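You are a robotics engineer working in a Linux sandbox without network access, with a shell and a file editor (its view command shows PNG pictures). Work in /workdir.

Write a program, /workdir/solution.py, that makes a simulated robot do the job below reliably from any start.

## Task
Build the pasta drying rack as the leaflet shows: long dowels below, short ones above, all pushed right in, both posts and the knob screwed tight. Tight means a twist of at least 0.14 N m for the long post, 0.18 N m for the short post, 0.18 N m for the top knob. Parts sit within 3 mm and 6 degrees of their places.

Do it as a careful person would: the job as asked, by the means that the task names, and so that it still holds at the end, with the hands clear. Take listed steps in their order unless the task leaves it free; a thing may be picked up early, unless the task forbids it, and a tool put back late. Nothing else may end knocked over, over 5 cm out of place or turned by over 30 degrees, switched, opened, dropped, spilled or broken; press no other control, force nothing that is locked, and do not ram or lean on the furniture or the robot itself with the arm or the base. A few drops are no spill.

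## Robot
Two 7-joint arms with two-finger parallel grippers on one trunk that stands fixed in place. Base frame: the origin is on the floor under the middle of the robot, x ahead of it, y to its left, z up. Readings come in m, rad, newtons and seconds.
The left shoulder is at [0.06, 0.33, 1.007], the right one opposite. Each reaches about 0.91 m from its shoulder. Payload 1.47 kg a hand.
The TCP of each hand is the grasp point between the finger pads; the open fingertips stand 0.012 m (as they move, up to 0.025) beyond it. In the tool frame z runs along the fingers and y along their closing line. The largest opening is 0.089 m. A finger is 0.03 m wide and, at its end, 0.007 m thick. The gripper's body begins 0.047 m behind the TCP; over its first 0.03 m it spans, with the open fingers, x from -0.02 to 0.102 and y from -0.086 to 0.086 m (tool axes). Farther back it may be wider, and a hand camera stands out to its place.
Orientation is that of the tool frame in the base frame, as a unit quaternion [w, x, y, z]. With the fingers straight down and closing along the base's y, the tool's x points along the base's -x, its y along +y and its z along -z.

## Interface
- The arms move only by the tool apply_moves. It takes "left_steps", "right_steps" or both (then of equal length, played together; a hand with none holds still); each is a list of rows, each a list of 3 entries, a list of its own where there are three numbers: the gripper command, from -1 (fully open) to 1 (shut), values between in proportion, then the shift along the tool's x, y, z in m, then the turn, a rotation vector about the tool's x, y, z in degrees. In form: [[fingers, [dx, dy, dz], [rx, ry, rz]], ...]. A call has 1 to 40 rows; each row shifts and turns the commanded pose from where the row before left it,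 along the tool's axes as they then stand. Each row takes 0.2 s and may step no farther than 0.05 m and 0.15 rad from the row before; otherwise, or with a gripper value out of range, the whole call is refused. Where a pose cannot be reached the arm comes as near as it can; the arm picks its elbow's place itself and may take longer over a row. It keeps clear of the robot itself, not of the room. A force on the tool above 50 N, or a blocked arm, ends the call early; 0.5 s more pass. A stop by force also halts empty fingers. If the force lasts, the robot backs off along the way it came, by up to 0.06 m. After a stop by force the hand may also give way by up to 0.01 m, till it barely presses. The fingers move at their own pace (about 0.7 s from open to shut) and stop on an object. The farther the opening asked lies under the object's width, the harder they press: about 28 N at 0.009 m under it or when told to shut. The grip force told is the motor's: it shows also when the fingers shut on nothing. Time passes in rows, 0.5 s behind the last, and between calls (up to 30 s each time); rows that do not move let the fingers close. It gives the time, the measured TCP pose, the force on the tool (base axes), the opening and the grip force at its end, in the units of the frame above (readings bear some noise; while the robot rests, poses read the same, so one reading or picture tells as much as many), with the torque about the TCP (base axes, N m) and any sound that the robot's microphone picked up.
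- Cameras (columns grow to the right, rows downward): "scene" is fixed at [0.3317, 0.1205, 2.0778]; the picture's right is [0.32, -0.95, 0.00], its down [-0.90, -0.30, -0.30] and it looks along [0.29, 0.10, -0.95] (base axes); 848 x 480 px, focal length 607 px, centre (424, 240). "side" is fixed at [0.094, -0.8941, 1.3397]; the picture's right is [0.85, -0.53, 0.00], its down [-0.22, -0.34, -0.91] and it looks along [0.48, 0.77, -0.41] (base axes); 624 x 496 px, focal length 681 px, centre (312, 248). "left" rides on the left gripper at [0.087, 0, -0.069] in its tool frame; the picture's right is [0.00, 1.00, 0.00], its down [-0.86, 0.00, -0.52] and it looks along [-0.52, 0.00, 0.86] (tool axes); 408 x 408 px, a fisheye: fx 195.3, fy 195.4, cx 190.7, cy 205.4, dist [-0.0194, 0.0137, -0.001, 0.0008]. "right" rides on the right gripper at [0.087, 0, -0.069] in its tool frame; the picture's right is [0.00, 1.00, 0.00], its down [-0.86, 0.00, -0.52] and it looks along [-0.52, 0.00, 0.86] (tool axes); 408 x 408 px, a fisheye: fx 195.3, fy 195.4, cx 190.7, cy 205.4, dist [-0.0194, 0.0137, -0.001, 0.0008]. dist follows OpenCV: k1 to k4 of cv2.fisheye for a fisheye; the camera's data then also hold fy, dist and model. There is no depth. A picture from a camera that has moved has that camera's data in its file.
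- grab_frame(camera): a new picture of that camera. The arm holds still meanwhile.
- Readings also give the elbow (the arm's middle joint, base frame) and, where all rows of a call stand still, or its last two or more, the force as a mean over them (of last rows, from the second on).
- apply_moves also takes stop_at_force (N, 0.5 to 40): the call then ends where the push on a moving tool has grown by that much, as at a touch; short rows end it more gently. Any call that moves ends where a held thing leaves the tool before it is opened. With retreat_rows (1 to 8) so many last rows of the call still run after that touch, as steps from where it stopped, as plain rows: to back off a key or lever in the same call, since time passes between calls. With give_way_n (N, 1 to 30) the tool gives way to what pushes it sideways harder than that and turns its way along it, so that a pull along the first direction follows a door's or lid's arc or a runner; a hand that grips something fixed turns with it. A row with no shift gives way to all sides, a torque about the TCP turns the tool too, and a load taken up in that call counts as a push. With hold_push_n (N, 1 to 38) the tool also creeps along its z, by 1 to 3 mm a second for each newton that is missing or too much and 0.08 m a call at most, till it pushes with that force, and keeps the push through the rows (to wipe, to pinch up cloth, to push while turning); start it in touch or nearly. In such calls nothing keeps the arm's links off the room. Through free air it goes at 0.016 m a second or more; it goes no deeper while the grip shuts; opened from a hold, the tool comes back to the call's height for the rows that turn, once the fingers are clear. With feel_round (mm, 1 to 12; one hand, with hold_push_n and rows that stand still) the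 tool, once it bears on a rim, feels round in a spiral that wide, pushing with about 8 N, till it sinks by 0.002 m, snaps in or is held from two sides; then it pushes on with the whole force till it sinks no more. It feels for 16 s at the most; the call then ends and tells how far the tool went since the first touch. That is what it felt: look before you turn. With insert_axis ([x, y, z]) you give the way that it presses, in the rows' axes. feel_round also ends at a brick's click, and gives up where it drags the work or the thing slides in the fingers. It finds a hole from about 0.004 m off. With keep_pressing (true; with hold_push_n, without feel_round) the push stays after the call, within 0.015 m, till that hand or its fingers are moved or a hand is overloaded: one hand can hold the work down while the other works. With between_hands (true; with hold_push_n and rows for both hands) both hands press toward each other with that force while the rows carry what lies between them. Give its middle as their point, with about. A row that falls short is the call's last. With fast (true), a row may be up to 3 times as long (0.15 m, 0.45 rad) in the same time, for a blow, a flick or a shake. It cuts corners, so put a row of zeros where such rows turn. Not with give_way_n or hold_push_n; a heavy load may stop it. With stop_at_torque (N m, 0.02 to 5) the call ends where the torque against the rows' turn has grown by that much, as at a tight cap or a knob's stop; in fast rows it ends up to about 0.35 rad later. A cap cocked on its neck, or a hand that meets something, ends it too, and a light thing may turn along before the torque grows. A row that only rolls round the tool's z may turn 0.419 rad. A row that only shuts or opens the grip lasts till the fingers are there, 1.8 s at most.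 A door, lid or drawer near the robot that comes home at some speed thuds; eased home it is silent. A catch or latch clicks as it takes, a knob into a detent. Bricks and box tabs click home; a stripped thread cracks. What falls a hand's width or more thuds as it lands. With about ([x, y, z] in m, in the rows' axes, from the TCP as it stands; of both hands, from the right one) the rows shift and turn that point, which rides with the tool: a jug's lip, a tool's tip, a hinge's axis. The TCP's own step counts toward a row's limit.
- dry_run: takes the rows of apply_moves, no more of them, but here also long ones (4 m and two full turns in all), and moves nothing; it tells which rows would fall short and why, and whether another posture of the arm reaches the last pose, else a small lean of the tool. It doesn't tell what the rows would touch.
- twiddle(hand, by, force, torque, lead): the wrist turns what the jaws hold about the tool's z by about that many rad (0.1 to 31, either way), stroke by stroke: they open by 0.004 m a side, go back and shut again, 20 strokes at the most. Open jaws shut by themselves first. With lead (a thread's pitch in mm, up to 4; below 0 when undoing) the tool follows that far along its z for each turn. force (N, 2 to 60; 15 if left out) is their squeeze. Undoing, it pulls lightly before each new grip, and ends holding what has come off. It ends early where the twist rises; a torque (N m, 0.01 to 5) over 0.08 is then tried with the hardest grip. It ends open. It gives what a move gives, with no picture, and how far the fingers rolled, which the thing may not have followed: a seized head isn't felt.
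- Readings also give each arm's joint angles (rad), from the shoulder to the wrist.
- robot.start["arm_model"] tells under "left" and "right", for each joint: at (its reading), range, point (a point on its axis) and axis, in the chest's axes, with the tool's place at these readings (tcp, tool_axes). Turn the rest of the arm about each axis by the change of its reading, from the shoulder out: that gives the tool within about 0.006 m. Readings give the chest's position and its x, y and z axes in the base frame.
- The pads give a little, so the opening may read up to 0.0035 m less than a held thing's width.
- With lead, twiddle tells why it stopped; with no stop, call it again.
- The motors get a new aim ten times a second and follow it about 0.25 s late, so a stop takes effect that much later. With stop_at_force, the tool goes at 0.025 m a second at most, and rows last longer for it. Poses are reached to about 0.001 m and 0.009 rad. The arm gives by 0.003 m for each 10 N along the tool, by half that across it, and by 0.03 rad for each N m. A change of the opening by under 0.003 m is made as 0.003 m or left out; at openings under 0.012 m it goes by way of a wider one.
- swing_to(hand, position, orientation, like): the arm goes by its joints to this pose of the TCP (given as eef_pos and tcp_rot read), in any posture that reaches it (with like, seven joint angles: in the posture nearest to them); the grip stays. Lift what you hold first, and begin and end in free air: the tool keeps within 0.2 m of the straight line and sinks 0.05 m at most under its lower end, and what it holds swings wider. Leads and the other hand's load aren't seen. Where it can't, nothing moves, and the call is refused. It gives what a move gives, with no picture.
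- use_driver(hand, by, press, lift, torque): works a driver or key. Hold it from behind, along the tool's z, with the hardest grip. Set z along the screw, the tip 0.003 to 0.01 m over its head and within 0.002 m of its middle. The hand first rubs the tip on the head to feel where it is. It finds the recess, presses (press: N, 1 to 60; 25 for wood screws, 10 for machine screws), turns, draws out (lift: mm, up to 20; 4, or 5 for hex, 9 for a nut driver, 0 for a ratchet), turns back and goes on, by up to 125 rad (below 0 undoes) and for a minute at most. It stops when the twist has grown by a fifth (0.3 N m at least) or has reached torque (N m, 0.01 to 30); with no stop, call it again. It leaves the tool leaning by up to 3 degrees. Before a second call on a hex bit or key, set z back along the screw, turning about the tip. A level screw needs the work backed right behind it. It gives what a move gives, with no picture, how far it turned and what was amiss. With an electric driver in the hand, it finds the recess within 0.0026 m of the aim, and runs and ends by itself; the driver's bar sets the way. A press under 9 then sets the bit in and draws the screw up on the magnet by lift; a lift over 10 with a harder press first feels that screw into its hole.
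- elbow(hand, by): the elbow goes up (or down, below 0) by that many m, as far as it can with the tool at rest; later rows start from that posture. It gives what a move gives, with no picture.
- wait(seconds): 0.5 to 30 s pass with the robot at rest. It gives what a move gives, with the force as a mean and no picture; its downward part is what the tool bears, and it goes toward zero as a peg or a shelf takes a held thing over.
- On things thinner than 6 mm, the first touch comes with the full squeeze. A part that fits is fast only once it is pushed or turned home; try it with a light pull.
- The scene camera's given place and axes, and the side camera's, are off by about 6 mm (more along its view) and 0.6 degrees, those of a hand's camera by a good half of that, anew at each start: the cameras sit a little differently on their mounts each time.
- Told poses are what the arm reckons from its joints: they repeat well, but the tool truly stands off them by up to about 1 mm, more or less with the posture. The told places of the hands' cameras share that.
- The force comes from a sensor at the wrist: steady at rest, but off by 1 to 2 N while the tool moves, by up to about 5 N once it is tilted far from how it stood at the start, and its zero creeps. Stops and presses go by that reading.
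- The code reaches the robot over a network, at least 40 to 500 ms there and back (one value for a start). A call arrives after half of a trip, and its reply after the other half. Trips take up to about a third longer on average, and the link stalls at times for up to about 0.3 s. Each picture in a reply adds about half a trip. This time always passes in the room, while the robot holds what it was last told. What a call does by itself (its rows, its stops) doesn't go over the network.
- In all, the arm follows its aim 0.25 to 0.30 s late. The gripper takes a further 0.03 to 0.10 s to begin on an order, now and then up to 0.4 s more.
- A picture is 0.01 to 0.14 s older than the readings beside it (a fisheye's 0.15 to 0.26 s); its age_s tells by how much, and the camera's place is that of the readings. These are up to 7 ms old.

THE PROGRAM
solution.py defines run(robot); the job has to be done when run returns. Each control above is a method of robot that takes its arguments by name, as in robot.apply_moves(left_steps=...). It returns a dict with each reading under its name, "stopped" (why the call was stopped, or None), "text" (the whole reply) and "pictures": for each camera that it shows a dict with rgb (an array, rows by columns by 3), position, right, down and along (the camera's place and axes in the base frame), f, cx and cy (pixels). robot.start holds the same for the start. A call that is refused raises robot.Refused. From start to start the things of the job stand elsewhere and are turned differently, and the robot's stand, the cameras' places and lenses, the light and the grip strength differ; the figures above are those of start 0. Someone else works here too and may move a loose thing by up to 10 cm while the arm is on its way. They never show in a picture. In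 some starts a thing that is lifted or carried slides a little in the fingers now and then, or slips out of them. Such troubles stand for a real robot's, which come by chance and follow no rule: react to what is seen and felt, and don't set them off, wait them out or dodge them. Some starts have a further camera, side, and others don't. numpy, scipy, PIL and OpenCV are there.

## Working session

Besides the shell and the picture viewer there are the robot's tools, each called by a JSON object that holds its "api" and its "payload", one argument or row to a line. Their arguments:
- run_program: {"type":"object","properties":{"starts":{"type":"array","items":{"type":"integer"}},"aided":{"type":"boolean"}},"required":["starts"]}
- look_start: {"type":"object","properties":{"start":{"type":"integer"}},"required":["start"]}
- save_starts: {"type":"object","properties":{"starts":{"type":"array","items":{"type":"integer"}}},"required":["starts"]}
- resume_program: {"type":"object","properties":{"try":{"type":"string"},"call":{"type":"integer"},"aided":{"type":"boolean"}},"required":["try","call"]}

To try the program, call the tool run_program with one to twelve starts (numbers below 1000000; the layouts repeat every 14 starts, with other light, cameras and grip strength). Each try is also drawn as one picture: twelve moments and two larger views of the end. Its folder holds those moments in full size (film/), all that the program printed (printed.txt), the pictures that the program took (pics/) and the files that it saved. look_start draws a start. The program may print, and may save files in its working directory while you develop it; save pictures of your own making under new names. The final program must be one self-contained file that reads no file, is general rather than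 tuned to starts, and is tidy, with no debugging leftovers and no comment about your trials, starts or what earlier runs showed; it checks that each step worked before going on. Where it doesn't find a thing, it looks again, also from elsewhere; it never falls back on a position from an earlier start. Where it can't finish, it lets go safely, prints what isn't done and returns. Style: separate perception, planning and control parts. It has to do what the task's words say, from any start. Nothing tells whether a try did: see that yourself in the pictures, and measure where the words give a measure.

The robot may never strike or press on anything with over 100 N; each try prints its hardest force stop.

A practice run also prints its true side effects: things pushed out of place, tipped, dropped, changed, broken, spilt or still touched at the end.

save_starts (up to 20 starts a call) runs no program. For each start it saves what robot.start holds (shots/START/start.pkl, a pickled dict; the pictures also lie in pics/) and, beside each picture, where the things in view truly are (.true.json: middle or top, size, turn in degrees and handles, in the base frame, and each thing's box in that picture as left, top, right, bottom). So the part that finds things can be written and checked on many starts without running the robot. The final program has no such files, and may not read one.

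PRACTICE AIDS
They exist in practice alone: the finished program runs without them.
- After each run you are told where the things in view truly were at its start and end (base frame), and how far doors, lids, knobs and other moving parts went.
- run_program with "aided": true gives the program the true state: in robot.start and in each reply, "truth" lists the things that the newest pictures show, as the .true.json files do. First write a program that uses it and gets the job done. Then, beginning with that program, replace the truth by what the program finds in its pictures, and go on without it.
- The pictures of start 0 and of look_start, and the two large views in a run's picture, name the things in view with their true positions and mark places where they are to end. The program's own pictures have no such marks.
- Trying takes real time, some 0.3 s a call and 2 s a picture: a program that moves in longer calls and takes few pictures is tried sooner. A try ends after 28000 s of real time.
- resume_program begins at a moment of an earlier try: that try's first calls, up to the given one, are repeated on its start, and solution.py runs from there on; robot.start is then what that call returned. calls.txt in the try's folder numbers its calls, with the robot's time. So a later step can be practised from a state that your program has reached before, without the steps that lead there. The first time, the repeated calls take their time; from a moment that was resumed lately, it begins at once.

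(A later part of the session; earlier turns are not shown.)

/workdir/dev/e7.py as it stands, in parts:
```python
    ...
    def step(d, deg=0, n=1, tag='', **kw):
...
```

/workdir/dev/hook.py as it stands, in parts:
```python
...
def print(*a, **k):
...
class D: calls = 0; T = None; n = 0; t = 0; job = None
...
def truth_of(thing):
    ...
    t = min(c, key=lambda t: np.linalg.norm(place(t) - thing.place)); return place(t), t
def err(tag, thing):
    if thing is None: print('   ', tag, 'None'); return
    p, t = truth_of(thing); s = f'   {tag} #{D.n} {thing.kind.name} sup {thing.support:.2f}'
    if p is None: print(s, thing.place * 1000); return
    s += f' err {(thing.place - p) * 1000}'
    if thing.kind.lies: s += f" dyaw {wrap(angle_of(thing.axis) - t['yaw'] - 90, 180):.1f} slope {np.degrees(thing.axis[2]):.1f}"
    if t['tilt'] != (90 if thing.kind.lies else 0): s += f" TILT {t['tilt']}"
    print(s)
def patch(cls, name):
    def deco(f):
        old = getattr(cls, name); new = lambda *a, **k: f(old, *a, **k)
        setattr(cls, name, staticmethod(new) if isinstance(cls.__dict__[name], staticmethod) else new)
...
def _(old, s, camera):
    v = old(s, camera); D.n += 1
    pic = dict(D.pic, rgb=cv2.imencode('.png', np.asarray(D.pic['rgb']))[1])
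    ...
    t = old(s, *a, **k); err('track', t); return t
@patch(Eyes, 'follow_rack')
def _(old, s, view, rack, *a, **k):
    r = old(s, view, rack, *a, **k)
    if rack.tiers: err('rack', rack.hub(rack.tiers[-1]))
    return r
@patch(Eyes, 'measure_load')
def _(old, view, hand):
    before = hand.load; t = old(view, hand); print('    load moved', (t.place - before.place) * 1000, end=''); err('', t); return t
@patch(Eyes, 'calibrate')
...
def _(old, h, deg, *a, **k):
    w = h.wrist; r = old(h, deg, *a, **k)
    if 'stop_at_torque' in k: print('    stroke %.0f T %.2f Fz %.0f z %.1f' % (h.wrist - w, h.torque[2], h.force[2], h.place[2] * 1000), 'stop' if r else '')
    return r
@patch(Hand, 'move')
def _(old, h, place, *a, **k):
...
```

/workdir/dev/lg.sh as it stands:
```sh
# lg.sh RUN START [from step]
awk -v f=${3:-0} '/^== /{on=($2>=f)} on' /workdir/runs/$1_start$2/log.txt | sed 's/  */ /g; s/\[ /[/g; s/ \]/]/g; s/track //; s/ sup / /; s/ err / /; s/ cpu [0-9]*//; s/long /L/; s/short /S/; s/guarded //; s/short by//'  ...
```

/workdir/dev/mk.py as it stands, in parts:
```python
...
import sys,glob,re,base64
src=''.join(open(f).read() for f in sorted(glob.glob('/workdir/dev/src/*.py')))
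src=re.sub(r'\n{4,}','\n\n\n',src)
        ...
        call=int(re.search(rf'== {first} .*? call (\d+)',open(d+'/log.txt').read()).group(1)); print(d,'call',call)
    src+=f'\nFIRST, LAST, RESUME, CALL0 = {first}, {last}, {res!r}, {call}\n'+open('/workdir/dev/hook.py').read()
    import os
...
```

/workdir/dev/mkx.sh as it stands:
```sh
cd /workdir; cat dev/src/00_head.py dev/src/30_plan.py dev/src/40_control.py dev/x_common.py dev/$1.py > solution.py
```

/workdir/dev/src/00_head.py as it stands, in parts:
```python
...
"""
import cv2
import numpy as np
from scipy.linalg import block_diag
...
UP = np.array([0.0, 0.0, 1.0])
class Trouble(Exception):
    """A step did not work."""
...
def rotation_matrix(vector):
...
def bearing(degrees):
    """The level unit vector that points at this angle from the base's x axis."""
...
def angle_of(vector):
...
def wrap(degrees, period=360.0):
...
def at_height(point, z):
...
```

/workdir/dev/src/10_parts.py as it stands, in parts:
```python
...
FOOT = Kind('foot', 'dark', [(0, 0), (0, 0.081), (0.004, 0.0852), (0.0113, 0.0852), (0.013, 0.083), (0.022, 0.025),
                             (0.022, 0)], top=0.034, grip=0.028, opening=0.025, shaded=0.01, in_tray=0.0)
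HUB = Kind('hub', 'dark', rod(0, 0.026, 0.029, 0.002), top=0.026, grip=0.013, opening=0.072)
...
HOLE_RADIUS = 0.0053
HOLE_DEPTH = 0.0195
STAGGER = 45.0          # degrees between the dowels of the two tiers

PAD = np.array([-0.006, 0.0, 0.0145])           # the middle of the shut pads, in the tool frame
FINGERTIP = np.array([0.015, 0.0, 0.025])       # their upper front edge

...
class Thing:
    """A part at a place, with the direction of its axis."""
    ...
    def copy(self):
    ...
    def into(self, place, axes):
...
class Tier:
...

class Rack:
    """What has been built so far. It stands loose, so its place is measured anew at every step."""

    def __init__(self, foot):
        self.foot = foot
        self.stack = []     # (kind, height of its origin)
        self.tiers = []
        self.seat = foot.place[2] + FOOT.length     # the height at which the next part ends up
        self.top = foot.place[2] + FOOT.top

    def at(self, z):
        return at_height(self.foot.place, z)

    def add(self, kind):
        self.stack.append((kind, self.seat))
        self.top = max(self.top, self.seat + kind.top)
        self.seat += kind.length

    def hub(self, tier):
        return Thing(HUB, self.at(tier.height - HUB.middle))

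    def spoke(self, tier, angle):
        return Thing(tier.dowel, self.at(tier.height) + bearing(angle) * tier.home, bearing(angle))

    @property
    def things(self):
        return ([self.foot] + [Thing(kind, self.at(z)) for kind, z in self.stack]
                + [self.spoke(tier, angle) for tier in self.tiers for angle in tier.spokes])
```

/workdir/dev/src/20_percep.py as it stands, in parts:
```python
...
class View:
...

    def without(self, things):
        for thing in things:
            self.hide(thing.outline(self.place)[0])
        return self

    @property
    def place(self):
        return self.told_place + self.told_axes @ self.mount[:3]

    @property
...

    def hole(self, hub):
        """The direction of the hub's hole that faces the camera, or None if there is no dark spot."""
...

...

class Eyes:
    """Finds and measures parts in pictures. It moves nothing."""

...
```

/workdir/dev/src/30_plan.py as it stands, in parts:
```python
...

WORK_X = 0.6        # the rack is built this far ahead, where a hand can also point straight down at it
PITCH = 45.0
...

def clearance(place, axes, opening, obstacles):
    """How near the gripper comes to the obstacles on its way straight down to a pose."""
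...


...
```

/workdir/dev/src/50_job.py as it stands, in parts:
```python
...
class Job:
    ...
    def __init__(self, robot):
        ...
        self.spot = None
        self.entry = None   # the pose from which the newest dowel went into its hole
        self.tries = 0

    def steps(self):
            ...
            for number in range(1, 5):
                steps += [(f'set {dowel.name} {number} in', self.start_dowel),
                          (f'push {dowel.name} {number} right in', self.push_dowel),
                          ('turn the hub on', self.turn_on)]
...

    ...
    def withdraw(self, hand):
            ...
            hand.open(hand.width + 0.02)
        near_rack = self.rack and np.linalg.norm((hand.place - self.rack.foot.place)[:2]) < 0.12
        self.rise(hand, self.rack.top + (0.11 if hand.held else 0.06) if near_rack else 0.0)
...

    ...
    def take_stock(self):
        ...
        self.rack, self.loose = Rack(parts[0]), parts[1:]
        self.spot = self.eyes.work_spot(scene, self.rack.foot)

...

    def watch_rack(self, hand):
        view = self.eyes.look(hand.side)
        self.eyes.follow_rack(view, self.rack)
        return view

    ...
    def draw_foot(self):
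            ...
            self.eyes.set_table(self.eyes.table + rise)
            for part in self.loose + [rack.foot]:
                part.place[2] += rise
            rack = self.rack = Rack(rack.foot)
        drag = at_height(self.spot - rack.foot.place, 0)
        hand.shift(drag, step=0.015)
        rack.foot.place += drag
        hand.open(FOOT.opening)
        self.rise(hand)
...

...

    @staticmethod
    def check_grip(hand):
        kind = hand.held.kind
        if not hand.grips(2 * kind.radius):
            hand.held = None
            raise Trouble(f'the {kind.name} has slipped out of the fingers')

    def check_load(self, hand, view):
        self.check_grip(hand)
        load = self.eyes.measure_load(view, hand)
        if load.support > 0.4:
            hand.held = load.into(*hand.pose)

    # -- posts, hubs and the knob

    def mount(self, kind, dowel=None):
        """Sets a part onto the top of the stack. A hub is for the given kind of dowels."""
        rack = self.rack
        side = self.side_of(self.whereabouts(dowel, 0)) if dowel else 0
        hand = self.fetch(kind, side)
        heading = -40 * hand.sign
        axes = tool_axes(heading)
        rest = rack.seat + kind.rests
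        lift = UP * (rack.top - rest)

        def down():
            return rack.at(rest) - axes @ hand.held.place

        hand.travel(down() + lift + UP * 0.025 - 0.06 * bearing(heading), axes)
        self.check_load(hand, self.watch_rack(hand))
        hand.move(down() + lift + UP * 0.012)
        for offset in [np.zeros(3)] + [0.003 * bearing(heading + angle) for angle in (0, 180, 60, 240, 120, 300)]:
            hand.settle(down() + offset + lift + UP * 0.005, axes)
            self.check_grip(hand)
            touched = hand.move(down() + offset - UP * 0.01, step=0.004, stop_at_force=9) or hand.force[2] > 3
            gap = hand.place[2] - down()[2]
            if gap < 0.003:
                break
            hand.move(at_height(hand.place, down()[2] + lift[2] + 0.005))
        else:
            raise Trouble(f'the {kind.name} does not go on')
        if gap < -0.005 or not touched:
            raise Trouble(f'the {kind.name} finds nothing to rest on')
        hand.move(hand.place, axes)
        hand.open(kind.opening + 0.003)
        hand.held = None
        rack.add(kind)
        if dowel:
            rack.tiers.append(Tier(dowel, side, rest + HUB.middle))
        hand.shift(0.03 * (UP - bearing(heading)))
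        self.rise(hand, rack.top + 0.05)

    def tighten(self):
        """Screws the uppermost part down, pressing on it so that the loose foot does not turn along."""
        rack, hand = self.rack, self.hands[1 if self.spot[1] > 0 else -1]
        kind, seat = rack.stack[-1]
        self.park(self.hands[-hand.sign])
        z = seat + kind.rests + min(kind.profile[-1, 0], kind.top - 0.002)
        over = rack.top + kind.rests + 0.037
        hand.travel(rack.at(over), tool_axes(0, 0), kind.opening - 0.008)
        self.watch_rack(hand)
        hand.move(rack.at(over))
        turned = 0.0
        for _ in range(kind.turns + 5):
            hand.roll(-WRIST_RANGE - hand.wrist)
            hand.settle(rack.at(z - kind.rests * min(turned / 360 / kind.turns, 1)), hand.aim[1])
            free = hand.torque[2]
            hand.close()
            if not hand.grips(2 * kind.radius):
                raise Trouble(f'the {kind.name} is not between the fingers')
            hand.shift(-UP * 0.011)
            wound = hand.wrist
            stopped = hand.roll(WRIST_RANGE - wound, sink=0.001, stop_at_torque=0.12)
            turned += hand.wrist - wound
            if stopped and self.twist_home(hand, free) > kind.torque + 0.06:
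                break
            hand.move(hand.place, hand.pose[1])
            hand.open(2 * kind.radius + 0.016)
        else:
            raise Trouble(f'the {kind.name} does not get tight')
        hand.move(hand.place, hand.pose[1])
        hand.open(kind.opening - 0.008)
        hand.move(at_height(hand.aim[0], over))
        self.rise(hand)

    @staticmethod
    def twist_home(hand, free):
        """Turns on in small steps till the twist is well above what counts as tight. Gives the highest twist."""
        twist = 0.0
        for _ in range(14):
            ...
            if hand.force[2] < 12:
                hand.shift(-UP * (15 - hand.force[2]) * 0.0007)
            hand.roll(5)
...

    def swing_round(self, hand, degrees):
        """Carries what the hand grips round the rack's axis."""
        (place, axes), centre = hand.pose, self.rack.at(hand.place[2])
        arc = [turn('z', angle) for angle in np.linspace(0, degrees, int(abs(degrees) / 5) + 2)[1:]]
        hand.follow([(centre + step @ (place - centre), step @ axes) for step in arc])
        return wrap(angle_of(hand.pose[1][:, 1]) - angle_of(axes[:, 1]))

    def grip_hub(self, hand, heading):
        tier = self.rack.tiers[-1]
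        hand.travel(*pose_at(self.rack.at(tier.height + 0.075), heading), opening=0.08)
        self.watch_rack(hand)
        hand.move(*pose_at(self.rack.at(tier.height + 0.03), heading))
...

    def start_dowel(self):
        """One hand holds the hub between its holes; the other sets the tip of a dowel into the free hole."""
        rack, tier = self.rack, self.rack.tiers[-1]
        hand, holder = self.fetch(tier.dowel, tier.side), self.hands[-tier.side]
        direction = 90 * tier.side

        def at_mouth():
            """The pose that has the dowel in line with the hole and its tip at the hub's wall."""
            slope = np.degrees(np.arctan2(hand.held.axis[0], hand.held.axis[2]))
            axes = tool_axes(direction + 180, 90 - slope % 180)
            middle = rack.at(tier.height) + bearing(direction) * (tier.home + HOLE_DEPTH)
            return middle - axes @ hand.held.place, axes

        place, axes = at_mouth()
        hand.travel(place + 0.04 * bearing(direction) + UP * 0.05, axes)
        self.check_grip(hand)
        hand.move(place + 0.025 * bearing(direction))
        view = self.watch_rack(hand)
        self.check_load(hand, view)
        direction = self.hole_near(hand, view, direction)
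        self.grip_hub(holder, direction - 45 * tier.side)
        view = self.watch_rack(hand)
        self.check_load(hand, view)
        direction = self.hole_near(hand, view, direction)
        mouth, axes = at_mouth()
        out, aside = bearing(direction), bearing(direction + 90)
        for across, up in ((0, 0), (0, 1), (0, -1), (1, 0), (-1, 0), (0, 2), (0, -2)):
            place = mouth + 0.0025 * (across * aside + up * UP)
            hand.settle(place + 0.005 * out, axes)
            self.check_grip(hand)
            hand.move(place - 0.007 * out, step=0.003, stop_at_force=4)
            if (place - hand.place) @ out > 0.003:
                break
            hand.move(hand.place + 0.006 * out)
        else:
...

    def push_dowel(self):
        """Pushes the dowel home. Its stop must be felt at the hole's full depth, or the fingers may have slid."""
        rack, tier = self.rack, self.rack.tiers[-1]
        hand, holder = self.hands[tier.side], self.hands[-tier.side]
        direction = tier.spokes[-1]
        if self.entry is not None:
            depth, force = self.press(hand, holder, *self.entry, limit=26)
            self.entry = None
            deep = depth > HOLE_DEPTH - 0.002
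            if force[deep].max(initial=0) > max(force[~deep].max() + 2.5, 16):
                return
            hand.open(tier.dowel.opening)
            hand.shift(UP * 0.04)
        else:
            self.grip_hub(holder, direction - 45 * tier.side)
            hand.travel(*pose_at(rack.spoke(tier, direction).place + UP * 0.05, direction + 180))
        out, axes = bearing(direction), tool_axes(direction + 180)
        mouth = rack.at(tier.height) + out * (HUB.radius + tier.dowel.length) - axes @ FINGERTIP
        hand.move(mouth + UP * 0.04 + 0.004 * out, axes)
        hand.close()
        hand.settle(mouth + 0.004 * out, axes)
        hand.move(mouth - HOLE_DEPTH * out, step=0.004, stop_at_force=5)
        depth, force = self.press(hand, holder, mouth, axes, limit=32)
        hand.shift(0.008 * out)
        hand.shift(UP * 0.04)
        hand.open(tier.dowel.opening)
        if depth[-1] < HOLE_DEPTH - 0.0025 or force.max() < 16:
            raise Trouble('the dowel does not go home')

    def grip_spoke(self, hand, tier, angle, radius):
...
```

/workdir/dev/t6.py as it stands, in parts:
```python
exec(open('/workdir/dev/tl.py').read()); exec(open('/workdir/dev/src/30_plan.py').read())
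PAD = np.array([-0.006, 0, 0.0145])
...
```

```bash
cd /workdir && cat > dev/ed.py <<'E'
import re
S='/workdir/dev/src/'
F={'head':S+'00_head.py','parts':S+'10_parts.py','percep':S+'20_percep.py','plan':S+'30_plan.py','control':S+'40_control.py','job':S+'50_job.py','hook':'/workdir/dev/hook.py'}
def sub(f,a,b,n=1):
    f=F[f]; s=open(f).read(); assert s.count(a)>=1,(f,a); assert n==0 or s.count(a)==n,(f,a,s.count(a)); open(f,'w').write(s.replace(a,b))
def method(f,name,new):
    """replace a def (with its decorators) by new text"""
    f=F[f]; s=open(f).read()
    m=list(re.finditer(rf'^( *)((?:@\w+\n *)*)(?:def|class) {name}\b',s,re.M)); assert len(m)==1,(name,len(m)); m=m[0]
    ind=len(m.group(1)); end=re.compile(rf'\n+(?=^ {{0,{ind}}}\S)|\n*\Z',re.M).search(s,m.end()).start()
    if new=='': s=s[:m.start()]+s[end:].lstrip('\n')
    else: s=s[:m.start()]+new.strip('\n')+s[end:]
    open(f,'w').write(s)
E
python - <<'E'
exec(open('/workdir/dev/ed.py').read())
sub('head','import cv2\n','import copy\n\nimport cv2\n')
# ---- parts
method('parts','Rack','''
class Rack:
    """What has been built so far. It stands loose, so its place is measured anew at every step."""

    def __init__(self, foot):
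        self.place = foot.place.copy()
        self.stack = [(FOOT, 0.0)]      # each part's kind, and the height of its origin over the table
        self.tiers = []

    def at(self, z):
        return at_height(self.place, z)

    @property
    def parts(self):
        return [Thing(kind, self.place + UP * height) for kind, height in self.stack]

    @property
    def things(self):
        return self.parts + [self.spoke(tier, angle) for tier in self.tiers for angle in tier.spokes]

    @property
    def top(self):
        return max(part.place[2] + part.kind.top for part in self.parts)

    def rest_for(self, kind):
        """The height at which a new part comes to rest, before it is screwed down."""
        last = self.parts[-1]
        return last.place[2] + last.kind.length + kind.rests

    def add(self, kind):
        self.stack.append((kind, self.rest_for(kind) - self.place[2]))

    def screwed_down(self):
        kind, height = self.stack.pop()
        self.stack.append((kind, height - kind.rests))

    def hub(self, tier):
        return Thing(HUB, self.at(tier.height - HUB.middle))

    def spoke(self, tier, angle):
        return Thing(tier.dowel, self.at(tier.height) + bearing(angle) * tier.home, bearing(angle))
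''')
sub('parts','HOLE_DEPTH = 0.0195\n','HOLE_DEPTH = 0.0195\nFIT_LENGTH = 0.012      # the inner stretch of a hole, in which a dowel sits tight\n')
sub('parts','FINGERTIP = np.array([0.015, 0.0, 0.025])       # their upper front edge','FINGERTIP = np.array([0.0, 0.0, 0.025])         # the middle of their ends')
# ---- perception
method('percep','without','''
    def without(self, things):
        """The same view, with these things blanked."""
        view = copy.copy(self)
        view.clear = self.clear.copy()
        for thing in things:
            view.hide(thing.outline(self.place)[0])
        return view
''')
sub('percep','''    def hole(self, hub):''','''    def contrast(self, thing, shifts):
        """For each shift of a thing: how much more wood lies just inside its outline than just outside,
        summed over the points in clear view, and the number of these points."""
        points, across = thing.outline(self.place, 0.008)
        inner, outer = (self.project(points + across * gap + shifts[:, None]) for gap in (-0.002, 0.002))
        clear = self.sample(self.clear, inner) * self.sample(self.clear, outer)
        wood = self.wood[thing.kind.wood]
        return np.array([(clear * (self.sample(wood, inner) - self.sample(wood, outer))).sum(axis=1), clear.sum(axis=1)])

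    def stud(self, guess):
        """The bright end of a stud within a few millimetres of the guess, or None."""
        steps = np.linspace(-0.004, 0.004, 21)
        places = guess + np.stack(np.meshgrid(steps, steps, [-0.0015]), -1).reshape(-1, 1, 3)
        rim = np.array([bearing(angle_of(self.place - guess) + angle) for angle in range(60, 301, 20)])
        inner, outer = (self.sample(self.rgb[..., 2], self.project(places + rim * r)) for r in (0.0028, 0.0056))
        contrast = np.sqrt(np.maximum(inner - outer, 0) / (inner + 6)).mean(axis=1) ** 2
        return places[contrast > 0.85 * contrast.max(), 0].mean(axis=0) if contrast.max() > 0.35 else None

    def hole(self, hub):''')
method('percep','follow_rack','''
    def rack_place(self, view, rack, by_stud=False):
        """Measures where the rack stands: by its uppermost part, or by its foot where that doesn't show."""
        view = view.without(hand.load for hand in self.body.hands.values() if hand.held)
        part = rack.parts[-1]
        fit([part], [view], [doubt((0.003, 0.003, 0.0003))])
        if part.support < 0.6:
            foot = self.track(view, rack.parts[0])
            if foot is None:
                raise Trouble('the rack is not where it was')
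            part.place[:2] = foot.place[:2]
            fit([part], [view], [doubt((0.001, 0.001, 0.0003))], reach=4)
            part = part if part.support > 0.5 else foot
        stud = view.stud(at_height(part.place, rack.top)) if by_stud else None
        return at_height(part.place if stud is None else stud, rack.place[2])
''')
method('percep','measure_load','''
    @staticmethod
    def measure_load(views, hand):
        """Measures how the part in the hand sits. Between the pads it can slide, and turn about their closing line."""
        closing = hand.pose[1][:, 1]
        heading = angle_of(np.cross(UP, closing))
        known = hand.load
        pad = hand.place + hand.pose[1] @ PAD
        along, across = np.meshgrid(np.arange(-0.036, 0.037, 0.003), np.arange(-0.012, 0.013, 0.003))
        guesses = []
        for tilt in np.radians(np.arange(-24, 25, 3)):
            swivel = rotation_matrix(closing * tilt)
            guess = Thing(known.kind, pad + swivel @ (known.place - pad), swivel @ known.axis)
            shifts = along.reshape(-1, 1) * guess.axis + across.reshape(-1, 1) * np.cross(closing, guess.axis)
            contrast, count = sum(view.contrast(guess, shifts) for view in views)
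            scores = contrast / np.maximum(count, 0.7 * count.max() + 1)
            guess.place += shifts[np.argmax(scores)]
            guesses.append((scores.max(), guess))
        slid = [guess for _, guess in sorted(guesses, key=lambda each: -each[0])[:3]]
        for guess in slid:
            fit([guess], views, [doubt((0.004, 0.0005, 0.004), (0, 0.05, 0), heading)])
        slid = max(slid, key=lambda guess: guess.support)
        fit([known], views, [doubt((0.002, 0.0005, 0.0005), (0, 0.003, 0.005 * known.lying), heading)])
        return slid if slid.support > known.support + 0.15 else known
''')
# ---- planning
sub('plan','WORK_X = 0.6        #','WORK_X = 0.595      #')
sub('plan','def clearance(','''def pitch_for(held):
    """The pitch at which a held dowel lies level, or any other held part stands upright."""
    x, _, z = held.axis
    return np.degrees(np.arctan2(z, x) if held.kind.lies else np.arctan2(x, -z))


def clearance(''')
# ---- control
method('control','settle','''
    def settle(self, place, axes, point=PAD):
        """Goes to a pose in free air, so that a point that rides with the tool is as exact as the arm can have it."""
        self.move(place, axes)
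        for _ in range(2):
            if np.linalg.norm(self.place - place + (self.pose[1] - axes) @ point) > 0.0005:
                self.move(*self.corrected(place, axes, 0.8))
        if np.linalg.norm(self.place - place) > 0.003:
            raise Trouble(f'the {self.side} arm does not get to {np.round(place, 3)}')
''')
# ---- job
sub('job','self.rack.foot.place','self.rack.place',0)
sub('job','self.eyes.work_spot(scene, self.rack.foot)','self.eyes.work_spot(scene, parts[0])')
method('job','watch_rack','''
    def watch_rack(self, hand, by_stud=False):
        view = self.eyes.look(hand.side)
        self.rack.place = self.eyes.rack_place(view, self.rack, by_stud)
        return view
''')
sub('job','''            for part in self.loose + [rack.foot]:
                part.place[2] += rise
            rack = self.rack = Rack(rack.foot)
        drag = at_height(self.spot - rack.foot.place, 0)
        hand.shift(drag, step=0.015)
        rack.foot.place += drag
''','''            for part in self.loose + [rack]:
                part.place[2] += rise
        drag = at_height(self.spot - rack.place, 0)
        place = hand.place + drag
        hand.move(place, step=0.015)
        hand.move(*hand.corrected(place, axes))
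        hand.move(*hand.pose)
        rack.place += drag
''')
sub('job','rack.foot.place','rack.place',0)
method('job','check_load','''
    def check_load(self, hand):
        """Looks at the held part and the rack: from above, and from the side with the other hand's camera.
        The second view is moved so that it shows the rack in the same place. Gives the first view."""
        rack, other = self.rack, self.hands[-hand.sign]
        self.check_grip(hand)
        by_stud = not hand.held.kind.lies
        middle, aside = (hand.load.centre + rack.at(rack.top)) / 2, hand.pose[1][:, 1]
        self.rise(other)
        other.travel(at_height(middle, hand.place[2] + 0.02) - 0.135 * aside * np.sign(aside[0]),
                     tool_axes(45 * hand.sign, 70))
        views = [self.watch_rack(hand, by_stud), self.eyes.look(other.side)]
        views[1].told_place += rack.place - self.eyes.rack_place(views[1], rack, by_stud)
        self.check_grip(hand)
        alike = [thing for thing in rack.things if thing.kind.wood == hand.held.kind.wood == 'light']
        hand.held = self.eyes.measure_load([view.without(alike) for view in views], hand).into(*hand.pose)
        return views[0]
''')
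method('job','mount','''
    def mount(self, kind, dowel=None):
        """Sets a part onto the top of the stack. A hub is for the given kind of dowels."""
        rack = self.rack
        side = self.side_of(self.whereabouts(dowel, 0)) if dowel else 0
        hand = self.fetch(kind, side)
        heading = -40 * hand.sign
        rest = rack.rest_for(kind)

        def holding_at(z, offset=0.0):
            axes = tool_axes(heading, pitch_for(hand.held))
            return rack.at(z) + offset - axes @ hand.held.place, axes

        hand.travel(*holding_at(rack.top + 0.04, -(0.05 + kind.radius) * bearing(heading)))
        self.check_load(hand)
        if hand.move(*holding_at(rack.top + 0.025), stop_at_force=6):
            raise Trouble(f'the {kind.name} has touched the rack')
        for offset in [0.0] + [0.0025 * bearing(heading + angle) for angle in (0, 180, 60, 240, 120, 300)]:
            hand.settle(*holding_at(rack.top + 0.005, offset), hand.held.place)
            self.check_grip(hand)
            touched = hand.shift(UP * (rest - rack.top - 0.015), step=0.004, stop_at_force=9) or hand.force[2] > 3
            gap = hand.load.place[2] - rest
            if gap < (rack.top - rest) / 2:
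                break
            hand.move(hand.place + UP * 0.005)
        else:
            raise Trouble(f'the {kind.name} does not go on')
        if not touched:
            raise Trouble(f'the {kind.name} finds nothing to rest on')
        hand.move(*hand.pose)
        hand.open(kind.opening + 0.003)
        hand.held = None
        rack.add(kind)
        if dowel:
            rack.tiers.append(Tier(dowel, side, rest + HUB.middle))
        hand.shift(0.03 * (UP - bearing(heading)))
        self.rise(hand, rack.top + 0.05)
        self.eyes.look(self.hands[-hand.sign].side)
''')
method('job','tighten','''
    def tighten(self):
        """Screws the uppermost part down, pressing on it so that the loose foot does not turn along."""
        rack, hand = self.rack, self.hands[1 if self.spot[1] > 0 else -1]
        part = rack.parts[-1]
        kind, z = part.kind, part.place[2] + min(part.kind.profile[-1, 0], part.kind.top - 0.002)
        self.park(self.hands[-hand.sign])
        over = rack.top + 0.032
        hand.travel(rack.at(over), tool_axes(0, 0), kind.opening - 0.008)
        self.watch_rack(hand)
        hand.move(rack.at(over))
        press = -0.01 * UP - 0.003 * bearing(angle_of(rack.place - hand.chain.shoulder))
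        turned = 0.0
        for _ in range(kind.turns + 5):
            hand.roll(-WRIST_RANGE - hand.wrist)
            hand.settle(rack.at(z - kind.rests * min(turned / 360 / kind.turns, 1)), hand.aim[1])
            free = hand.torque[2]
            hand.close()
            if not hand.grips(2 * kind.radius):
                raise Trouble(f'the {kind.name} is not between the fingers')
            hand.shift(press)
            press += 0.0004 * (hand.force - 16 * UP)
            wound = hand.wrist
            stopped = hand.roll(WRIST_RANGE - wound, sink=0.001, stop_at_torque=0.12)
            turned += hand.wrist - wound
            if stopped and self.twist_home(hand, press, free) > kind.torque + 0.06:
                break
            hand.move(*hand.pose)
            hand.open(2 * kind.radius + 0.016)
        else:
            raise Trouble(f'the {kind.name} does not get tight')
        rack.screwed_down()
        hand.move(*hand.pose)
        hand.open(kind.opening - 0.008)
        hand.move(at_height(hand.aim[0], over))
        self.rise(hand)
''')
sub('job','def twist_home(hand, free)','def twist_home(hand, press, free)')
sub('job','hand.shift(-UP * (15 - hand.force[2]) * 0.0007)','hand.shift(press * (1 - hand.force[2] / 16))')
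method('job','swing_round','''
    def swing_round(self, hand, degrees):
        """Carries what the hand grips round the rack's axis, and eases the rack back toward its spot meanwhile."""
        (place, axes), centre = hand.pose, self.rack.at(hand.place[2])
        back = np.clip(at_height(self.spot - centre, 0), -0.005, 0.005)
        shares = np.linspace(0, 1, int(abs(degrees) / 5) + 2)[1:]
        hand.follow([(centre + back * share + turn('z', degrees * share) @ (place - centre),
                      turn('z', degrees * share) @ axes) for share in shares])
        self.rack.place += back
        return wrap(angle_of(hand.pose[1][:, 1]) - angle_of(axes[:, 1]))
''')
method('job','start_dowel','''
    def start_dowel(self):
        """One hand holds the hub between its holes; the other sets the tip of a dowel into the free hole."""
        rack, tier = self.rack, self.rack.tiers[-1]
        hand, holder = self.fetch(tier.dowel, tier.side), self.hands[-tier.side]
        direction = 90 * tier.side

        def holding_at(gap, across=0.0, up=0.0):
            """The pose that has the dowel in line with the hole, and a gap between its tip and the hub."""
            axes = tool_axes(direction + 180, pitch_for(hand.held))
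            middle = rack.at(tier.height + up) + turn('z', direction) @ [tier.home + HOLE_DEPTH + gap, across, 0]
            return middle - axes @ hand.held.place, axes

        hand.travel(*holding_at(0.04, up=0.04))
        view = self.check_load(hand)
        direction = self.hole_near(hand, view, direction)
        hand.move(*holding_at(0.025))
        self.grip_hub(holder, direction - 45 * tier.side)
        direction = self.hole_near(hand, self.eyes.look(hand.side), direction)
        out, tip = bearing(direction), hand.held.place + hand.held.axis * tier.dowel.top
        for across, up in 0.0025 * np.array([(0, 0), (0, 1), (0, -1), (1, 0), (-1, 0), (0, 2), (0, -2)]):
            mouth, axes = holding_at(0.0, across, up)
            hand.settle(mouth + 0.005 * out, axes, tip)
            self.check_grip(hand)
            hand.shift(-0.013 * out, step=0.003, stop_at_force=4)
            if (mouth - hand.place) @ out > 0.0035:
                break
            hand.move(hand.place + 0.006 * out)
        else:
            hand.move(mouth + 0.025 * out)
            raise Trouble('the dowel does not find the hole')
        tier.spokes.append(direction)
        hand.held = None
''')
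method('job','press','''
    def press(self, hand, holder, limit):
        """Pushes toward the hub in short steps, while the holder keeps its place against the push.
        Gives the way gone and the force after each step."""
        out, (begin, axes), hold = bearing(self.rack.tiers[-1].spokes[-1]), hand.pose, holder.pose
        course = [(0.0, 0.0)]
        while course[-1][1] < limit and course[-1][0] < HOLE_DEPTH and len(course) < 26:
            ahead = begin - out * ((begin - hand.place) @ out + 0.003)
            self.body.step_both({hand: hand.corrected(ahead, axes), holder: holder.corrected(*hold)})
            course.append(((begin - hand.place + holder.place - hold[0]) @ out, hand.force @ out))
        self.body.step_both({hand: hand.pose, holder: holder.pose})
        return np.array(course).T
''')
method('job','push_dowel','''
    def push_dowel(self):
        """Pushes the dowel home. Unless the grip feels the hole's bottom, the shut fingers push on its far end."""
        rack, tier = self.rack, self.rack.tiers[-1]
        hand, holder = self.hands[tier.side], self.hands[-tier.side]
        direction = tier.spokes[-1]
        out, axes = bearing(direction), tool_axes(direction + 180, 85)
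        if hand.grips(2 * tier.dowel.radius):
            way, force = self.press(hand, holder, limit=27)
            if way[-1] - way[np.argmax(force > 5)] > FIT_LENGTH - 0.0015 and bottomed(way, force):
                return
            hand.open(tier.dowel.opening)
            hand.shift(UP * 0.04)
        else:
            self.grip_hub(holder, direction - 45 * tier.side)
            hand.travel(*pose_at(rack.spoke(tier, direction).place + UP * 0.05, direction + 180))
        home = rack.at(tier.height - 0.004) + out * (tier.home + tier.dowel.top) - axes @ FINGERTIP
        hand.move(home + 0.022 * out + UP * 0.045, axes)
        hand.close()
        hand.settle(home + 0.022 * out, axes)
        hand.shift(-0.028 * out, step=0.004, stop_at_force=5)
        short = (hand.place - home) @ out
        way, force = self.press(hand, holder, limit=33 + 3 * self.tries)
        hand.shift(0.012 * out)
        hand.shift(UP * 0.05)
        hand.open(tier.dowel.opening)
        if abs(short - way[-1]) > 0.0035 or not bottomed(way, force):
            raise Trouble('the dowel does not go home')
''')
sub('job',"        self.entry = None   # the pose from which the newest dowel went into its hole\n","")
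sub('percep','class Eyes:','''def bottomed(way, force):
    """Whether a push ended on something hard: over its last stretch, the force rose well above all before."""
    return force[-1] > max(force[way < way[-1] - 0.0015].max(initial=0) + 2.5, 15)


class Eyes:''')
# ---- hook
method('hook','err','''
def err(tag, thing):
    if thing is None: print('   ', tag, 'None'); return
    p, t = truth_of(thing); s = f'   {tag} #{D.n} {thing.kind.name} sup {thing.support:.2f}'
    if p is None: print(s, thing.place * 1000); return
    s += f' err {(thing.place - p) * 1000}'
    if thing.kind.lies: s += f" dyaw {wrap(angle_of(thing.axis) - t['yaw'] - 90, 180):.1f} slope {np.degrees(thing.axis[2]):.1f}"
    elif abs(thing.axis[2]) < 0.9999: s += f" lean {np.degrees(np.arccos(thing.axis[2])):.1f}"
    if t['tilt'] != (90 if thing.kind.lies else 0): s += f" TILT {t['tilt']}"
    print(s)
''')
sub('hook','''@patch(Eyes, 'follow_rack')
def _(old, s, view, rack, *a, **k):
    r = old(s, view, rack, *a, **k)
    if rack.tiers: err('rack', rack.hub(rack.tiers[-1]))
    return r
@patch(Eyes, 'measure_load')
def _(old, view, hand):
    before = hand.load; t = old(view, hand);''','''@patch(Eyes, 'rack_place')
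def _(old, s, view, rack, *a, **k):
    r = old(s, view, rack, *a, **k); part = rack.parts[-1]; part.place[:2] = r[:2]; p, t = truth_of(part)
    print('    rack', f'#{view.n}', *([] if p is None else [np.round(p[:2] * 1000).astype(int), (r - p)[:2] * 1000]))
    return r
@patch(Eyes, 'measure_load')
def _(old, view, hand):
    before = hand.load; t = old(view, hand);''')
sub('hook','v = old(s, camera); D.n += 1','v = old(s, camera); D.n += 1; v.n = D.n')
sub('hook',"print('    stroke %.0f T %.2f Fz %.0f z %.1f' % (h.wrist - w, h.torque[2], h.force[2], h.place[2] * 1000)","print('    stroke %.0f' % (h.wrist - w), np.round(h.force).astype(int)")
sub('hook',"""@patch(Hand, 'move')""","""@patch(Hand, 'move')""")
E
python dev/mk.py dev 9; sed -n '/def draw_foot/,/# -- picking/p' dev/src/50_job.py | tail -25
```

```text
        hand.settle(place + UP * 0.016, axes)
        if hand.move(place - UP * 0.004, step=0.003, stop_at_force=3) is None:
            raise Trouble('the fingers do not touch the foot')
        rise = hand.place[2] - TOUCH_HEIGHT - self.eyes.table
        hand.settle(at_height(place, hand.place[2] + 0.002), axes)
        hand.close()
        if not hand.grips(0.008):
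            raise Trouble('the fingers have missed the stud')
        if abs(rise) < 0.005:
            self.eyes.set_table(self.eyes.table + rise)
            for part in self.loose + [rack]:
                part.place[2] += rise
        drag = at_height(self.spot - rack.place, 0)
        place = hand.place + drag
        hand.move(place, step=0.015)
        hand.move(*hand.corrected(place, axes))
        hand.move(*hand.pose)
        rack.place += drag
        hand.open(FOOT.opening)
        self.rise(hand)
        self.watch_rack(hand)
        if np.linalg.norm((rack.place - self.spot)[:2]) > 0.015:
            raise Trouble('the foot has not come along')

    # -- picking up
```

{"api": "run_program", "payload": {
  "starts": [13],
  "aided": true
}}

```text
start 13: the program ran to its end; ended at 197 s after 144 calls; force stops 0; side effects: pr long post is still touched; picture: runs/030_start13/film.png
truly, at the start (base frame, m): drying rack foot middle [0.733, 0.12, 0.757], turned 166.0 degrees; hub middle [0.615, 0.309, 0.758], turned -89.0 degrees; long dowel middle [0.674, 0.375, 0.761], turned -89.0 degrees; long dowel middle [0.674, 0.415, 0.761], turned -89.0 degrees; long dowel middle [0.673, 0.455, 0.761], turned -89.0 degrees; long dowel middle [0.673, 0.495, 0.761], turned -89.0 degrees; hub middle [0.657, -0.091, 0.758], turned -104.0 degrees; short dowel middle [0.699, -0.169, 0.761], turned -104.0 degrees; short dowel middle [0.689, -0.208, 0.761], turned -104.0 degrees; short dowel middle [0.68, -0.246, 0.761], turned -104.0 degrees; short dowel middle [0.67, -0.285, 0.761], turned -104.0 degrees; long post middle [0.8, 0.316, 0.816], turned -89.0 degrees; short post middle [0.835, -0.141, 0.795], turned -104.0 degrees; top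 knob middle [0.748, -0.119, 0.763], turned -104.0 degrees; grey rack tray middle [0.717, -0.199, 0.749], turned -104.0 degrees; blue rack tray middle [0.699, 0.4, 0.749], turned -89.0 degrees
truly, at the end (base frame, m): drying rack foot middle [0.598, 0.118, 0.757], turned 166.0 degrees; hub middle [0.615, 0.309, 0.758], turned -89.0 degrees; long dowel middle [0.674, 0.375, 0.761], turned -89.0 degrees; long dowel middle [0.674, 0.415, 0.761], turned -89.0 degrees; long dowel middle [0.673, 0.455, 0.761], turned -89.0 degrees; long dowel middle [0.673, 0.495, 0.761], turned -89.0 degrees; hub middle [0.657, -0.091, 0.758], turned -104.0 degrees; short dowel middle [0.699, -0.169, 0.761], turned -104.0 degrees; short dowel middle [0.689, -0.208, 0.761], turned -104.0 degrees; short dowel middle [0.68, -0.246, 0.761], turned -104.0 degrees; short dowel middle [0.67, -0.285, 0.761], turned -104.0 degrees; long post middle [0.36, 0.479, 1.063], turned -89.0 degrees; short post middle [0.835, -0.141, 0.795], turned -104.0 degrees; top knob middle [0.748, -0.119, 0.763], turned -104.0 degrees
truly, parts that move: white pizza box left side turns from 90 (shut) to 0 (open) degrees: 0 at the start, 0 to 0 on the way, 0 at the end; white pizza box left front ear turns from 90 (shut) to 0 (open) degrees: -0 at the start, -0 to -0 on the way, -0 at the end
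Could not set the long post on: [0.5 0.  0.9] is out of reach of the right arm.
Could not set the long post on: [0.5 0.  0.9] is out of reach of the right arm.
Could not set the long post on: [0.5 0.  0.9] is out of reach of the right arm.
Could not set the long post on: [0.5 0.  0.9] is out of reach of the right arm.
Giving up. Not done: set the long post on; screw the long post tight; slide a hub onto the long post; turn a hole of that hub to the side; set long dowel 1 in; 
calls 144 t 196.5
```

```bash
cd /workdir && sh dev/lg.sh 030 13 1 900
```

```text
== 1 draw the foot near call 77 t 106 | rack #14 [733 120] [-0.3 1.1]; rack #15 [733 120] [-0.8 0.6]; l stop Sby [0.5 -0.4 11.6] F [0. 0.2 0.6]; table 0.7400 {'scene': ([-7.4, 10.4, -3.2], [0.0, 0.0, 0.0]), 'left': ([-1.5, -0.9, -4.7], [0.36, -0.39, -0.11]), 'right': ([-1.8, 0.7, 0.7], [-0.05, 0.18, 0.2])}; rack #16 [598 118] [-0.7 2.];
== 2 set the Lpost on call 100 t 135 | #17 Lpost 1.00 [-1.1 1.1 0.5]; #18 Lpost 1.00 [-1.6 0.7 0.5];Could not set the Lpost on: [0.5 0. 0.9] is out of reach of the right arm.;
== 2 set the Lpost on call 123 t 166 |Could not set the Lpost on: [0.5 0. 0.9] is out of reach of the right arm.;
== 2 set the Lpost on call 130 t 176 |Could not set the Lpost on: [0.5 0. 0.9] is out of reach of the right arm.;
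== 2 set the Lpost on call 137 t 186 |Could not set the Lpost on: [0.5 0. 0.9] is out of reach of the right arm.;Giving up. Not done: set the Lpost on; screw the long post tight; slide a hub onto the long post; turn a hole of that hub to the side; set long dowel 1 in; push long dowel 1 right in; turn the hub on;calls 144 t 196.5;spot [595. 121.1 740.1];
```

```bash
cd /workdir && python - <<'E'
exec(open('/workdir/dev/tl.py').read())
st=pickle.load(open('/workdir/shots/0/start.pkl','rb'))
for name,sign,dz,h in (('Lpost',1,.90,-40),('hub',1,.97,-40),('Ldowel',1,.935,-90),('Spost',-1,.995,40),('knob',-1,1.07,40),('Sdowel',-1,1.023,90)):
  ch=Chain(st,'right' if sign==1 else 'left')
  for y in (-0.01,0.19):
    mid=np.array([0.595,y,dz+0.02])-bearing(h)*(0.07 if 'dowel' in name else 0.032); aside=bearing(h+90*sign)
    s=''
    for pitch in (45,60,70):
      P=mid-0.135*aside; A=tool_axes(45*sign,pitch); q,m=ch.solve(P,A,ch.REST,ch.REST)
      s+=' | %d miss %.3f q %s'%(pitch,m,np.round(q,1).tolist())
    print(name,y,s)
E
```

```text
Lpost -0.01  | 45 miss 0.000 q [0.3, -0.1, 0.3, 2.5, 1.7, 0.2, -1.8] | 60 miss 0.000 q [0.2, -0.1, 0.3, 2.6, 2.4, 0.4, -2.5] | 70 miss 0.000 q [0.2, -0.1, 0.2, 2.6, 2.5, 0.7, -2.8]
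Lpost 0.19  | 45 miss 0.000 q [0.9, 0.2, -0.1, 2.3, 0.1, -0.2, -0.0] | 60 miss 0.000 q [0.6, 0.4, 0.3, 2.4, 0.2, -0.7, -0.2] | 70 miss 0.000 q [0.6, 0.5, 0.3, 2.4, 0.1, -1.0, -0.2]
hub -0.01  | 45 miss 0.000 q [0.7, -0.3, -0.1, 2.6, 0.9, 0.2, -1.1] | 60 miss 0.000 q [0.1, -0.3, 0.4, 2.5, 2.0, 0.3, -2.1] | 70 miss 0.000 q [0.1, -0.3, 0.4, 2.6, 2.3, 0.5, -2.4]
hub 0.19  | 45 miss 0.000 q [0.5, 0.1, 0.2, 2.2, -0.3, 0.0, 0.2] | 60 miss 0.000 q [0.6, 0.2, 0.3, 2.4, 0.2, -0.5, -0.2] | 70 miss 0.000 q [0.5, 0.3, 0.3, 2.4, 0.1, -0.8, -0.1]
Ldowel -0.01  | 45 miss 0.000 q [0.3, 0.0, 0.5, 2.5, 0.1, -0.1, -0.1] | 60 miss 0.000 q [0.5, 0.1, 0.3, 2.6, 0.0, -0.6, -0.1] | 70 miss 0.000 q [0.5, 0.3, 0.3, 2.6, 0.0, -0.9, -0.1]
Ldowel 0.19  | 45 miss 0.000 q [1.0, 0.5, -0.1, 1.8, -0.6, 0.1, 0.8] | 60 miss 0.000 q [0.6, 0.5, 0.4, 1.7, -2.0, 0.3, 2.0] | 70 miss 0.000 q [1.0, 0.6, 0.2, 1.9, 0.6, -0.7, -0.5]
Spost -0.01  | 45 miss 0.000 q [0.7, -0.3, -0.1, 2.5, 0.7, 0.2, -0.9] | 60 miss 0.000 q [0.2, -0.3, 0.4, 2.5, 2.0, 0.3, -2.0] | 70 miss 0.000 q [0.1, -0.4, 0.4, 2.6, 2.3, 0.5, -2.4]
Spost 0.19  | 45 miss 0.000 q [0.3, -0.5, -0.3, 2.6, 0.8, 0.6, -1.4] | 60 miss 0.000 q [0.2, -0.5, -0.3, 2.7, 1.3, 0.6, -1.9] | 70 miss 0.000 q [0.0, -0.5, -0.2, 2.7, 1.6, 0.8, -2.2]
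knob -0.01  | 45 miss 0.000 q [0.5, -0.4, -0.0, 2.4, 0.5, 0.4, -0.6] | 60 miss 0.000 q [1.1, -0.5, -0.6, 2.6, 0.2, -0.1, -0.5] | 70 miss 0.000 q [0.1, -0.5, 0.4, 2.5, 2.0, 0.4, -2.0]
knob 0.19  | 45 miss 0.000 q [0.2, -0.6, -0.3, 2.5, 0.6, 0.8, -1.2] | 60 miss 0.000 q [0.4, -0.7, -0.4, 2.6, 0.9, 0.6, -1.5] | 70 miss 0.000 q [0.2, -0.6, -0.3, 2.6, 1.3, 0.7, -1.8]
Sdowel -0.01  | 45 miss 0.000 q [0.5, -0.1, 0.3, 2.3, 0.1, 0.2, -0.0] | 60 miss 0.000 q [0.4, -0.1, 0.3, 2.5, -0.0, -0.3, 0.0] | 70 miss 0.000 q [0.5, 0.0, 0.3, 2.5, 0.1, -0.6, -0.0]
Sdowel 0.19  | 45 miss 0.000 q [0.6, -0.5, -0.1, 2.6, 0.5, 0.3, -0.8] | 60 miss 0.000 q [0.4, -0.5, 0.1, 2.6, 1.6, 0.3, -1.7] | 70 miss 0.000 q [0.1, -0.6, 0.3, 2.7, 2.0, 0.5, -2.1]
```

```bash
cd /workdir && python - <<'E'
exec(open('/workdir/dev/tl.py').read())
st=pickle.load(open('/workdir/shots/0/start.pkl','rb'))
for pitch in (40,45):
 for name,sign,dz,h in (('Lpost',1,.90,-40),('hub',1,.97,-40),('Ldowel',1,.935,-90),('Spost',-1,.995,40),('knob',-1,1.07,40),('Sdowel',-1,1.023,90)):
  ch=Chain(st,'right' if sign==1 else 'left'); park=ch.posture(np.array([0.36,-sign*0.48,1.08]),tool_axes(0,20)); s=''
  for y in (-0.03,0.02,0.07,0.12,0.17,0.22):
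    mid=np.array([0.595,y,dz+0.01])-bearing(h)*(0.07 if 'dowel' in name else 0.032); aside=bearing(h+90*sign)
    P=mid-0.15*aside; A=tool_axes(45*sign,pitch); q,m=ch.solve(P,A,ch.REST,ch.REST)
    s+=' | %s %.1f %.1f legs %d'%('MISS' if m>0.001 else '',q[4],q[5],len(ch.route(park,q)))
  print(pitch,name,s)
E
```

```text
40 Lpost  |  1.4 0.2 legs 2 |  1.4 0.1 legs 2 |  1.3 0.0 legs 3 |  -0.0 -0.1 legs 2 |  -0.2 -0.1 legs 2 |  -0.3 -0.0 legs 3
40 hub  |  0.7 0.3 legs 2 |  0.7 0.2 legs 2 |  0.6 0.2 legs 2 |  0.4 0.1 legs 2 |  0.0 0.1 legs 2 |  -0.3 0.2 legs 2
40 Ldowel  |  0.3 -0.0 legs 2 |  -0.4 0.0 legs 2 |  -0.6 0.1 legs 3 |  -0.6 0.2 legs 3 |  -0.6 0.2 legs 4 |  -0.5 0.3 legs 4
40 Spost  |  0.5 0.3 legs 2 |  0.6 0.3 legs 2 |  0.6 0.4 legs 2 |  0.6 0.5 legs 1 |  0.6 0.6 legs 1 |  0.6 0.7 legs 1
40 knob  |  0.4 0.5 legs 2 |  0.4 0.6 legs 2 |  0.5 0.6 legs 1 |  0.5 0.7 legs 1 |  0.5 0.8 legs 1 |  0.5 0.9 legs 1
40 Sdowel  |  -0.1 0.3 legs 2 |  0.2 0.3 legs 2 |  0.3 0.3 legs 2 |  0.4 0.3 legs 2 |  0.4 0.4 legs 2 |  0.4 0.5 legs 2
45 Lpost  |  1.7 0.2 legs 2 |  1.9 0.1 legs 3 |  2.0 0.0 legs 4 |  2.1 -0.0 legs 4 |  0.1 -0.2 legs 2 |  0.2 -0.2 legs 3
45 hub  |  0.9 0.2 legs 2 |  1.0 0.1 legs 2 |  1.0 0.0 legs 2 |  0.7 -0.0 legs 2 |  0.0 -0.0 legs 2 |  -0.5 0.0 legs 3
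45 Ldowel  |  -1.0 -0.2 legs 3 |  0.1 -0.1 legs 2 |  -1.1 -0.0 legs 4 |  -0.9 0.0 legs 4 |  -0.7 0.1 legs 4 |  -0.6 0.2 legs 4
45 Spost  |  0.7 0.1 legs 2 |  0.7 0.2 legs 2 |  0.7 0.3 legs 2 |  0.7 0.4 legs 2 |  0.7 0.5 legs 1 |  0.8 0.7 legs 1
45 knob  |  0.5 0.4 legs 2 |  0.5 0.4 legs 2 |  0.5 0.5 legs 1 |  0.6 0.6 legs 1 |  0.6 0.7 legs 1 |  0.6 0.8 legs 1
45 Sdowel  |  -0.1 0.1 legs 2 |  0.2 0.1 legs 2 |  0.4 0.1 legs 2 |  0.4 0.2 legs 2 |  0.5 0.3 legs 2 |  0.5 0.3 legs 2
```

```bash
cd /workdir && python - <<'E'
exec(open('/workdir/dev/ed.py').read())
sub('job','''at_height(middle, hand.place[2] + 0.02) - 0.135 * aside * np.sign(aside[0]),
                     tool_axes(45 * hand.sign, 70))''','''at_height(middle, hand.place[2] + 0.01) - 0.15 * aside * np.sign(aside[0]),
                     tool_axes(40 * hand.sign, 40))''')
E
python dev/mk.py resume 030_start13 2 9
```

```text
/workdir/runs/030_start13 call 100
```

{"api": "resume_program", "payload": {
  "try": "030_start13",
  "call": 100,
  "aided": true
}}

```text
start 13: the program ran to its end; ended at 593 s after 358 calls; force stops 0; side effects: none; picture: runs/031_start13/film.png
truly, at the start (base frame, m): drying rack foot middle [0.733, 0.12, 0.757], turned 166.0 degrees; hub middle [0.615, 0.309, 0.758], turned -89.0 degrees; long dowel middle [0.674, 0.375, 0.761], turned -89.0 degrees; long dowel middle [0.674, 0.415, 0.761], turned -89.0 degrees; long dowel middle [0.673, 0.455, 0.761], turned -89.0 degrees; long dowel middle [0.673, 0.495, 0.761], turned -89.0 degrees; hub middle [0.657, -0.091, 0.758], turned -104.0 degrees; short dowel middle [0.699, -0.169, 0.761], turned -104.0 degrees; short dowel middle [0.689, -0.208, 0.761], turned -104.0 degrees; short dowel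 middle [0.68, -0.246, 0.761], turned -104.0 degrees; short dowel middle [0.67, -0.285, 0.761], turned -104.0 degrees; long post middle [0.8, 0.316, 0.816], turned -89.0 degrees; short post middle [0.835, -0.141, 0.795], turned -104.0 degrees; top knob middle [0.748, -0.119, 0.763], turned -104.0 degrees; grey rack tray middle [0.717, -0.199, 0.749], turned -104.0 degrees; blue rack tray middle [0.699, 0.4, 0.749], turned -89.0 degrees
truly, at the end (base frame, m): drying rack foot middle [0.597, 0.118, 0.757], turned 168.0 degrees; hub middle [0.597, 0.118, 0.881], turned -159.0 degrees; long dowel middle [0.566, 0.2, 0.875], turned -159.0 degrees; long dowel middle [0.674, 0.414, 0.761], turned -89.0 degrees; long dowel middle [0.673, 0.454, 0.761], turned -89.0 degrees; long dowel middle [0.673, 0.494, 0.761], turned -89.0 degrees; hub middle [0.657, -0.091, 0.758], turned -104.0 degrees; short dowel middle [0.699, -0.169, 0.761], turned -104.0 degrees; short dowel middle [0.689, -0.208, 0.761], turned -104.0 degrees; short dowel middle [0.68, -0.246, 0.761], turned -104.0 degrees; short dowel middle [0.67, -0.285, 0.761], turned -104.0 degrees; long post middle [0.597, 0.118, 0.834], turned -126.0 degrees; short post middle [0.835, -0.141, 0.795], turned -104.0 degrees; top knob middle [0.748, -0.119, 0.763], turned -104.0 degrees
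truly, parts that move: white pizza box left side turns from 90 (shut) to 0 (open) degrees: 0 at the start, 0 to 0 on the way, 0 at the end; white pizza box left front ear turns from 90 (shut) to 0 (open) degrees: -0 at the start, -0 to -0 on the way, -0 at the end; white pizza box left back ear turns from 90 (shut) to 0 (open) degrees: 0 at the start, 0 to 0 on the way, 0 at the end
Could not push long dowel 1 right in: the dowel does not go home.
Could not push long dowel 1 right in: the dowel does not go home.
Could not push long dowel 1 right in: the dowel does not go home.
Could not push long dowel 1 right in: the dowel does not go home.
Giving up. Not done: push long dowel 1 right in; turn the hub on
calls 458 t 592.8
```

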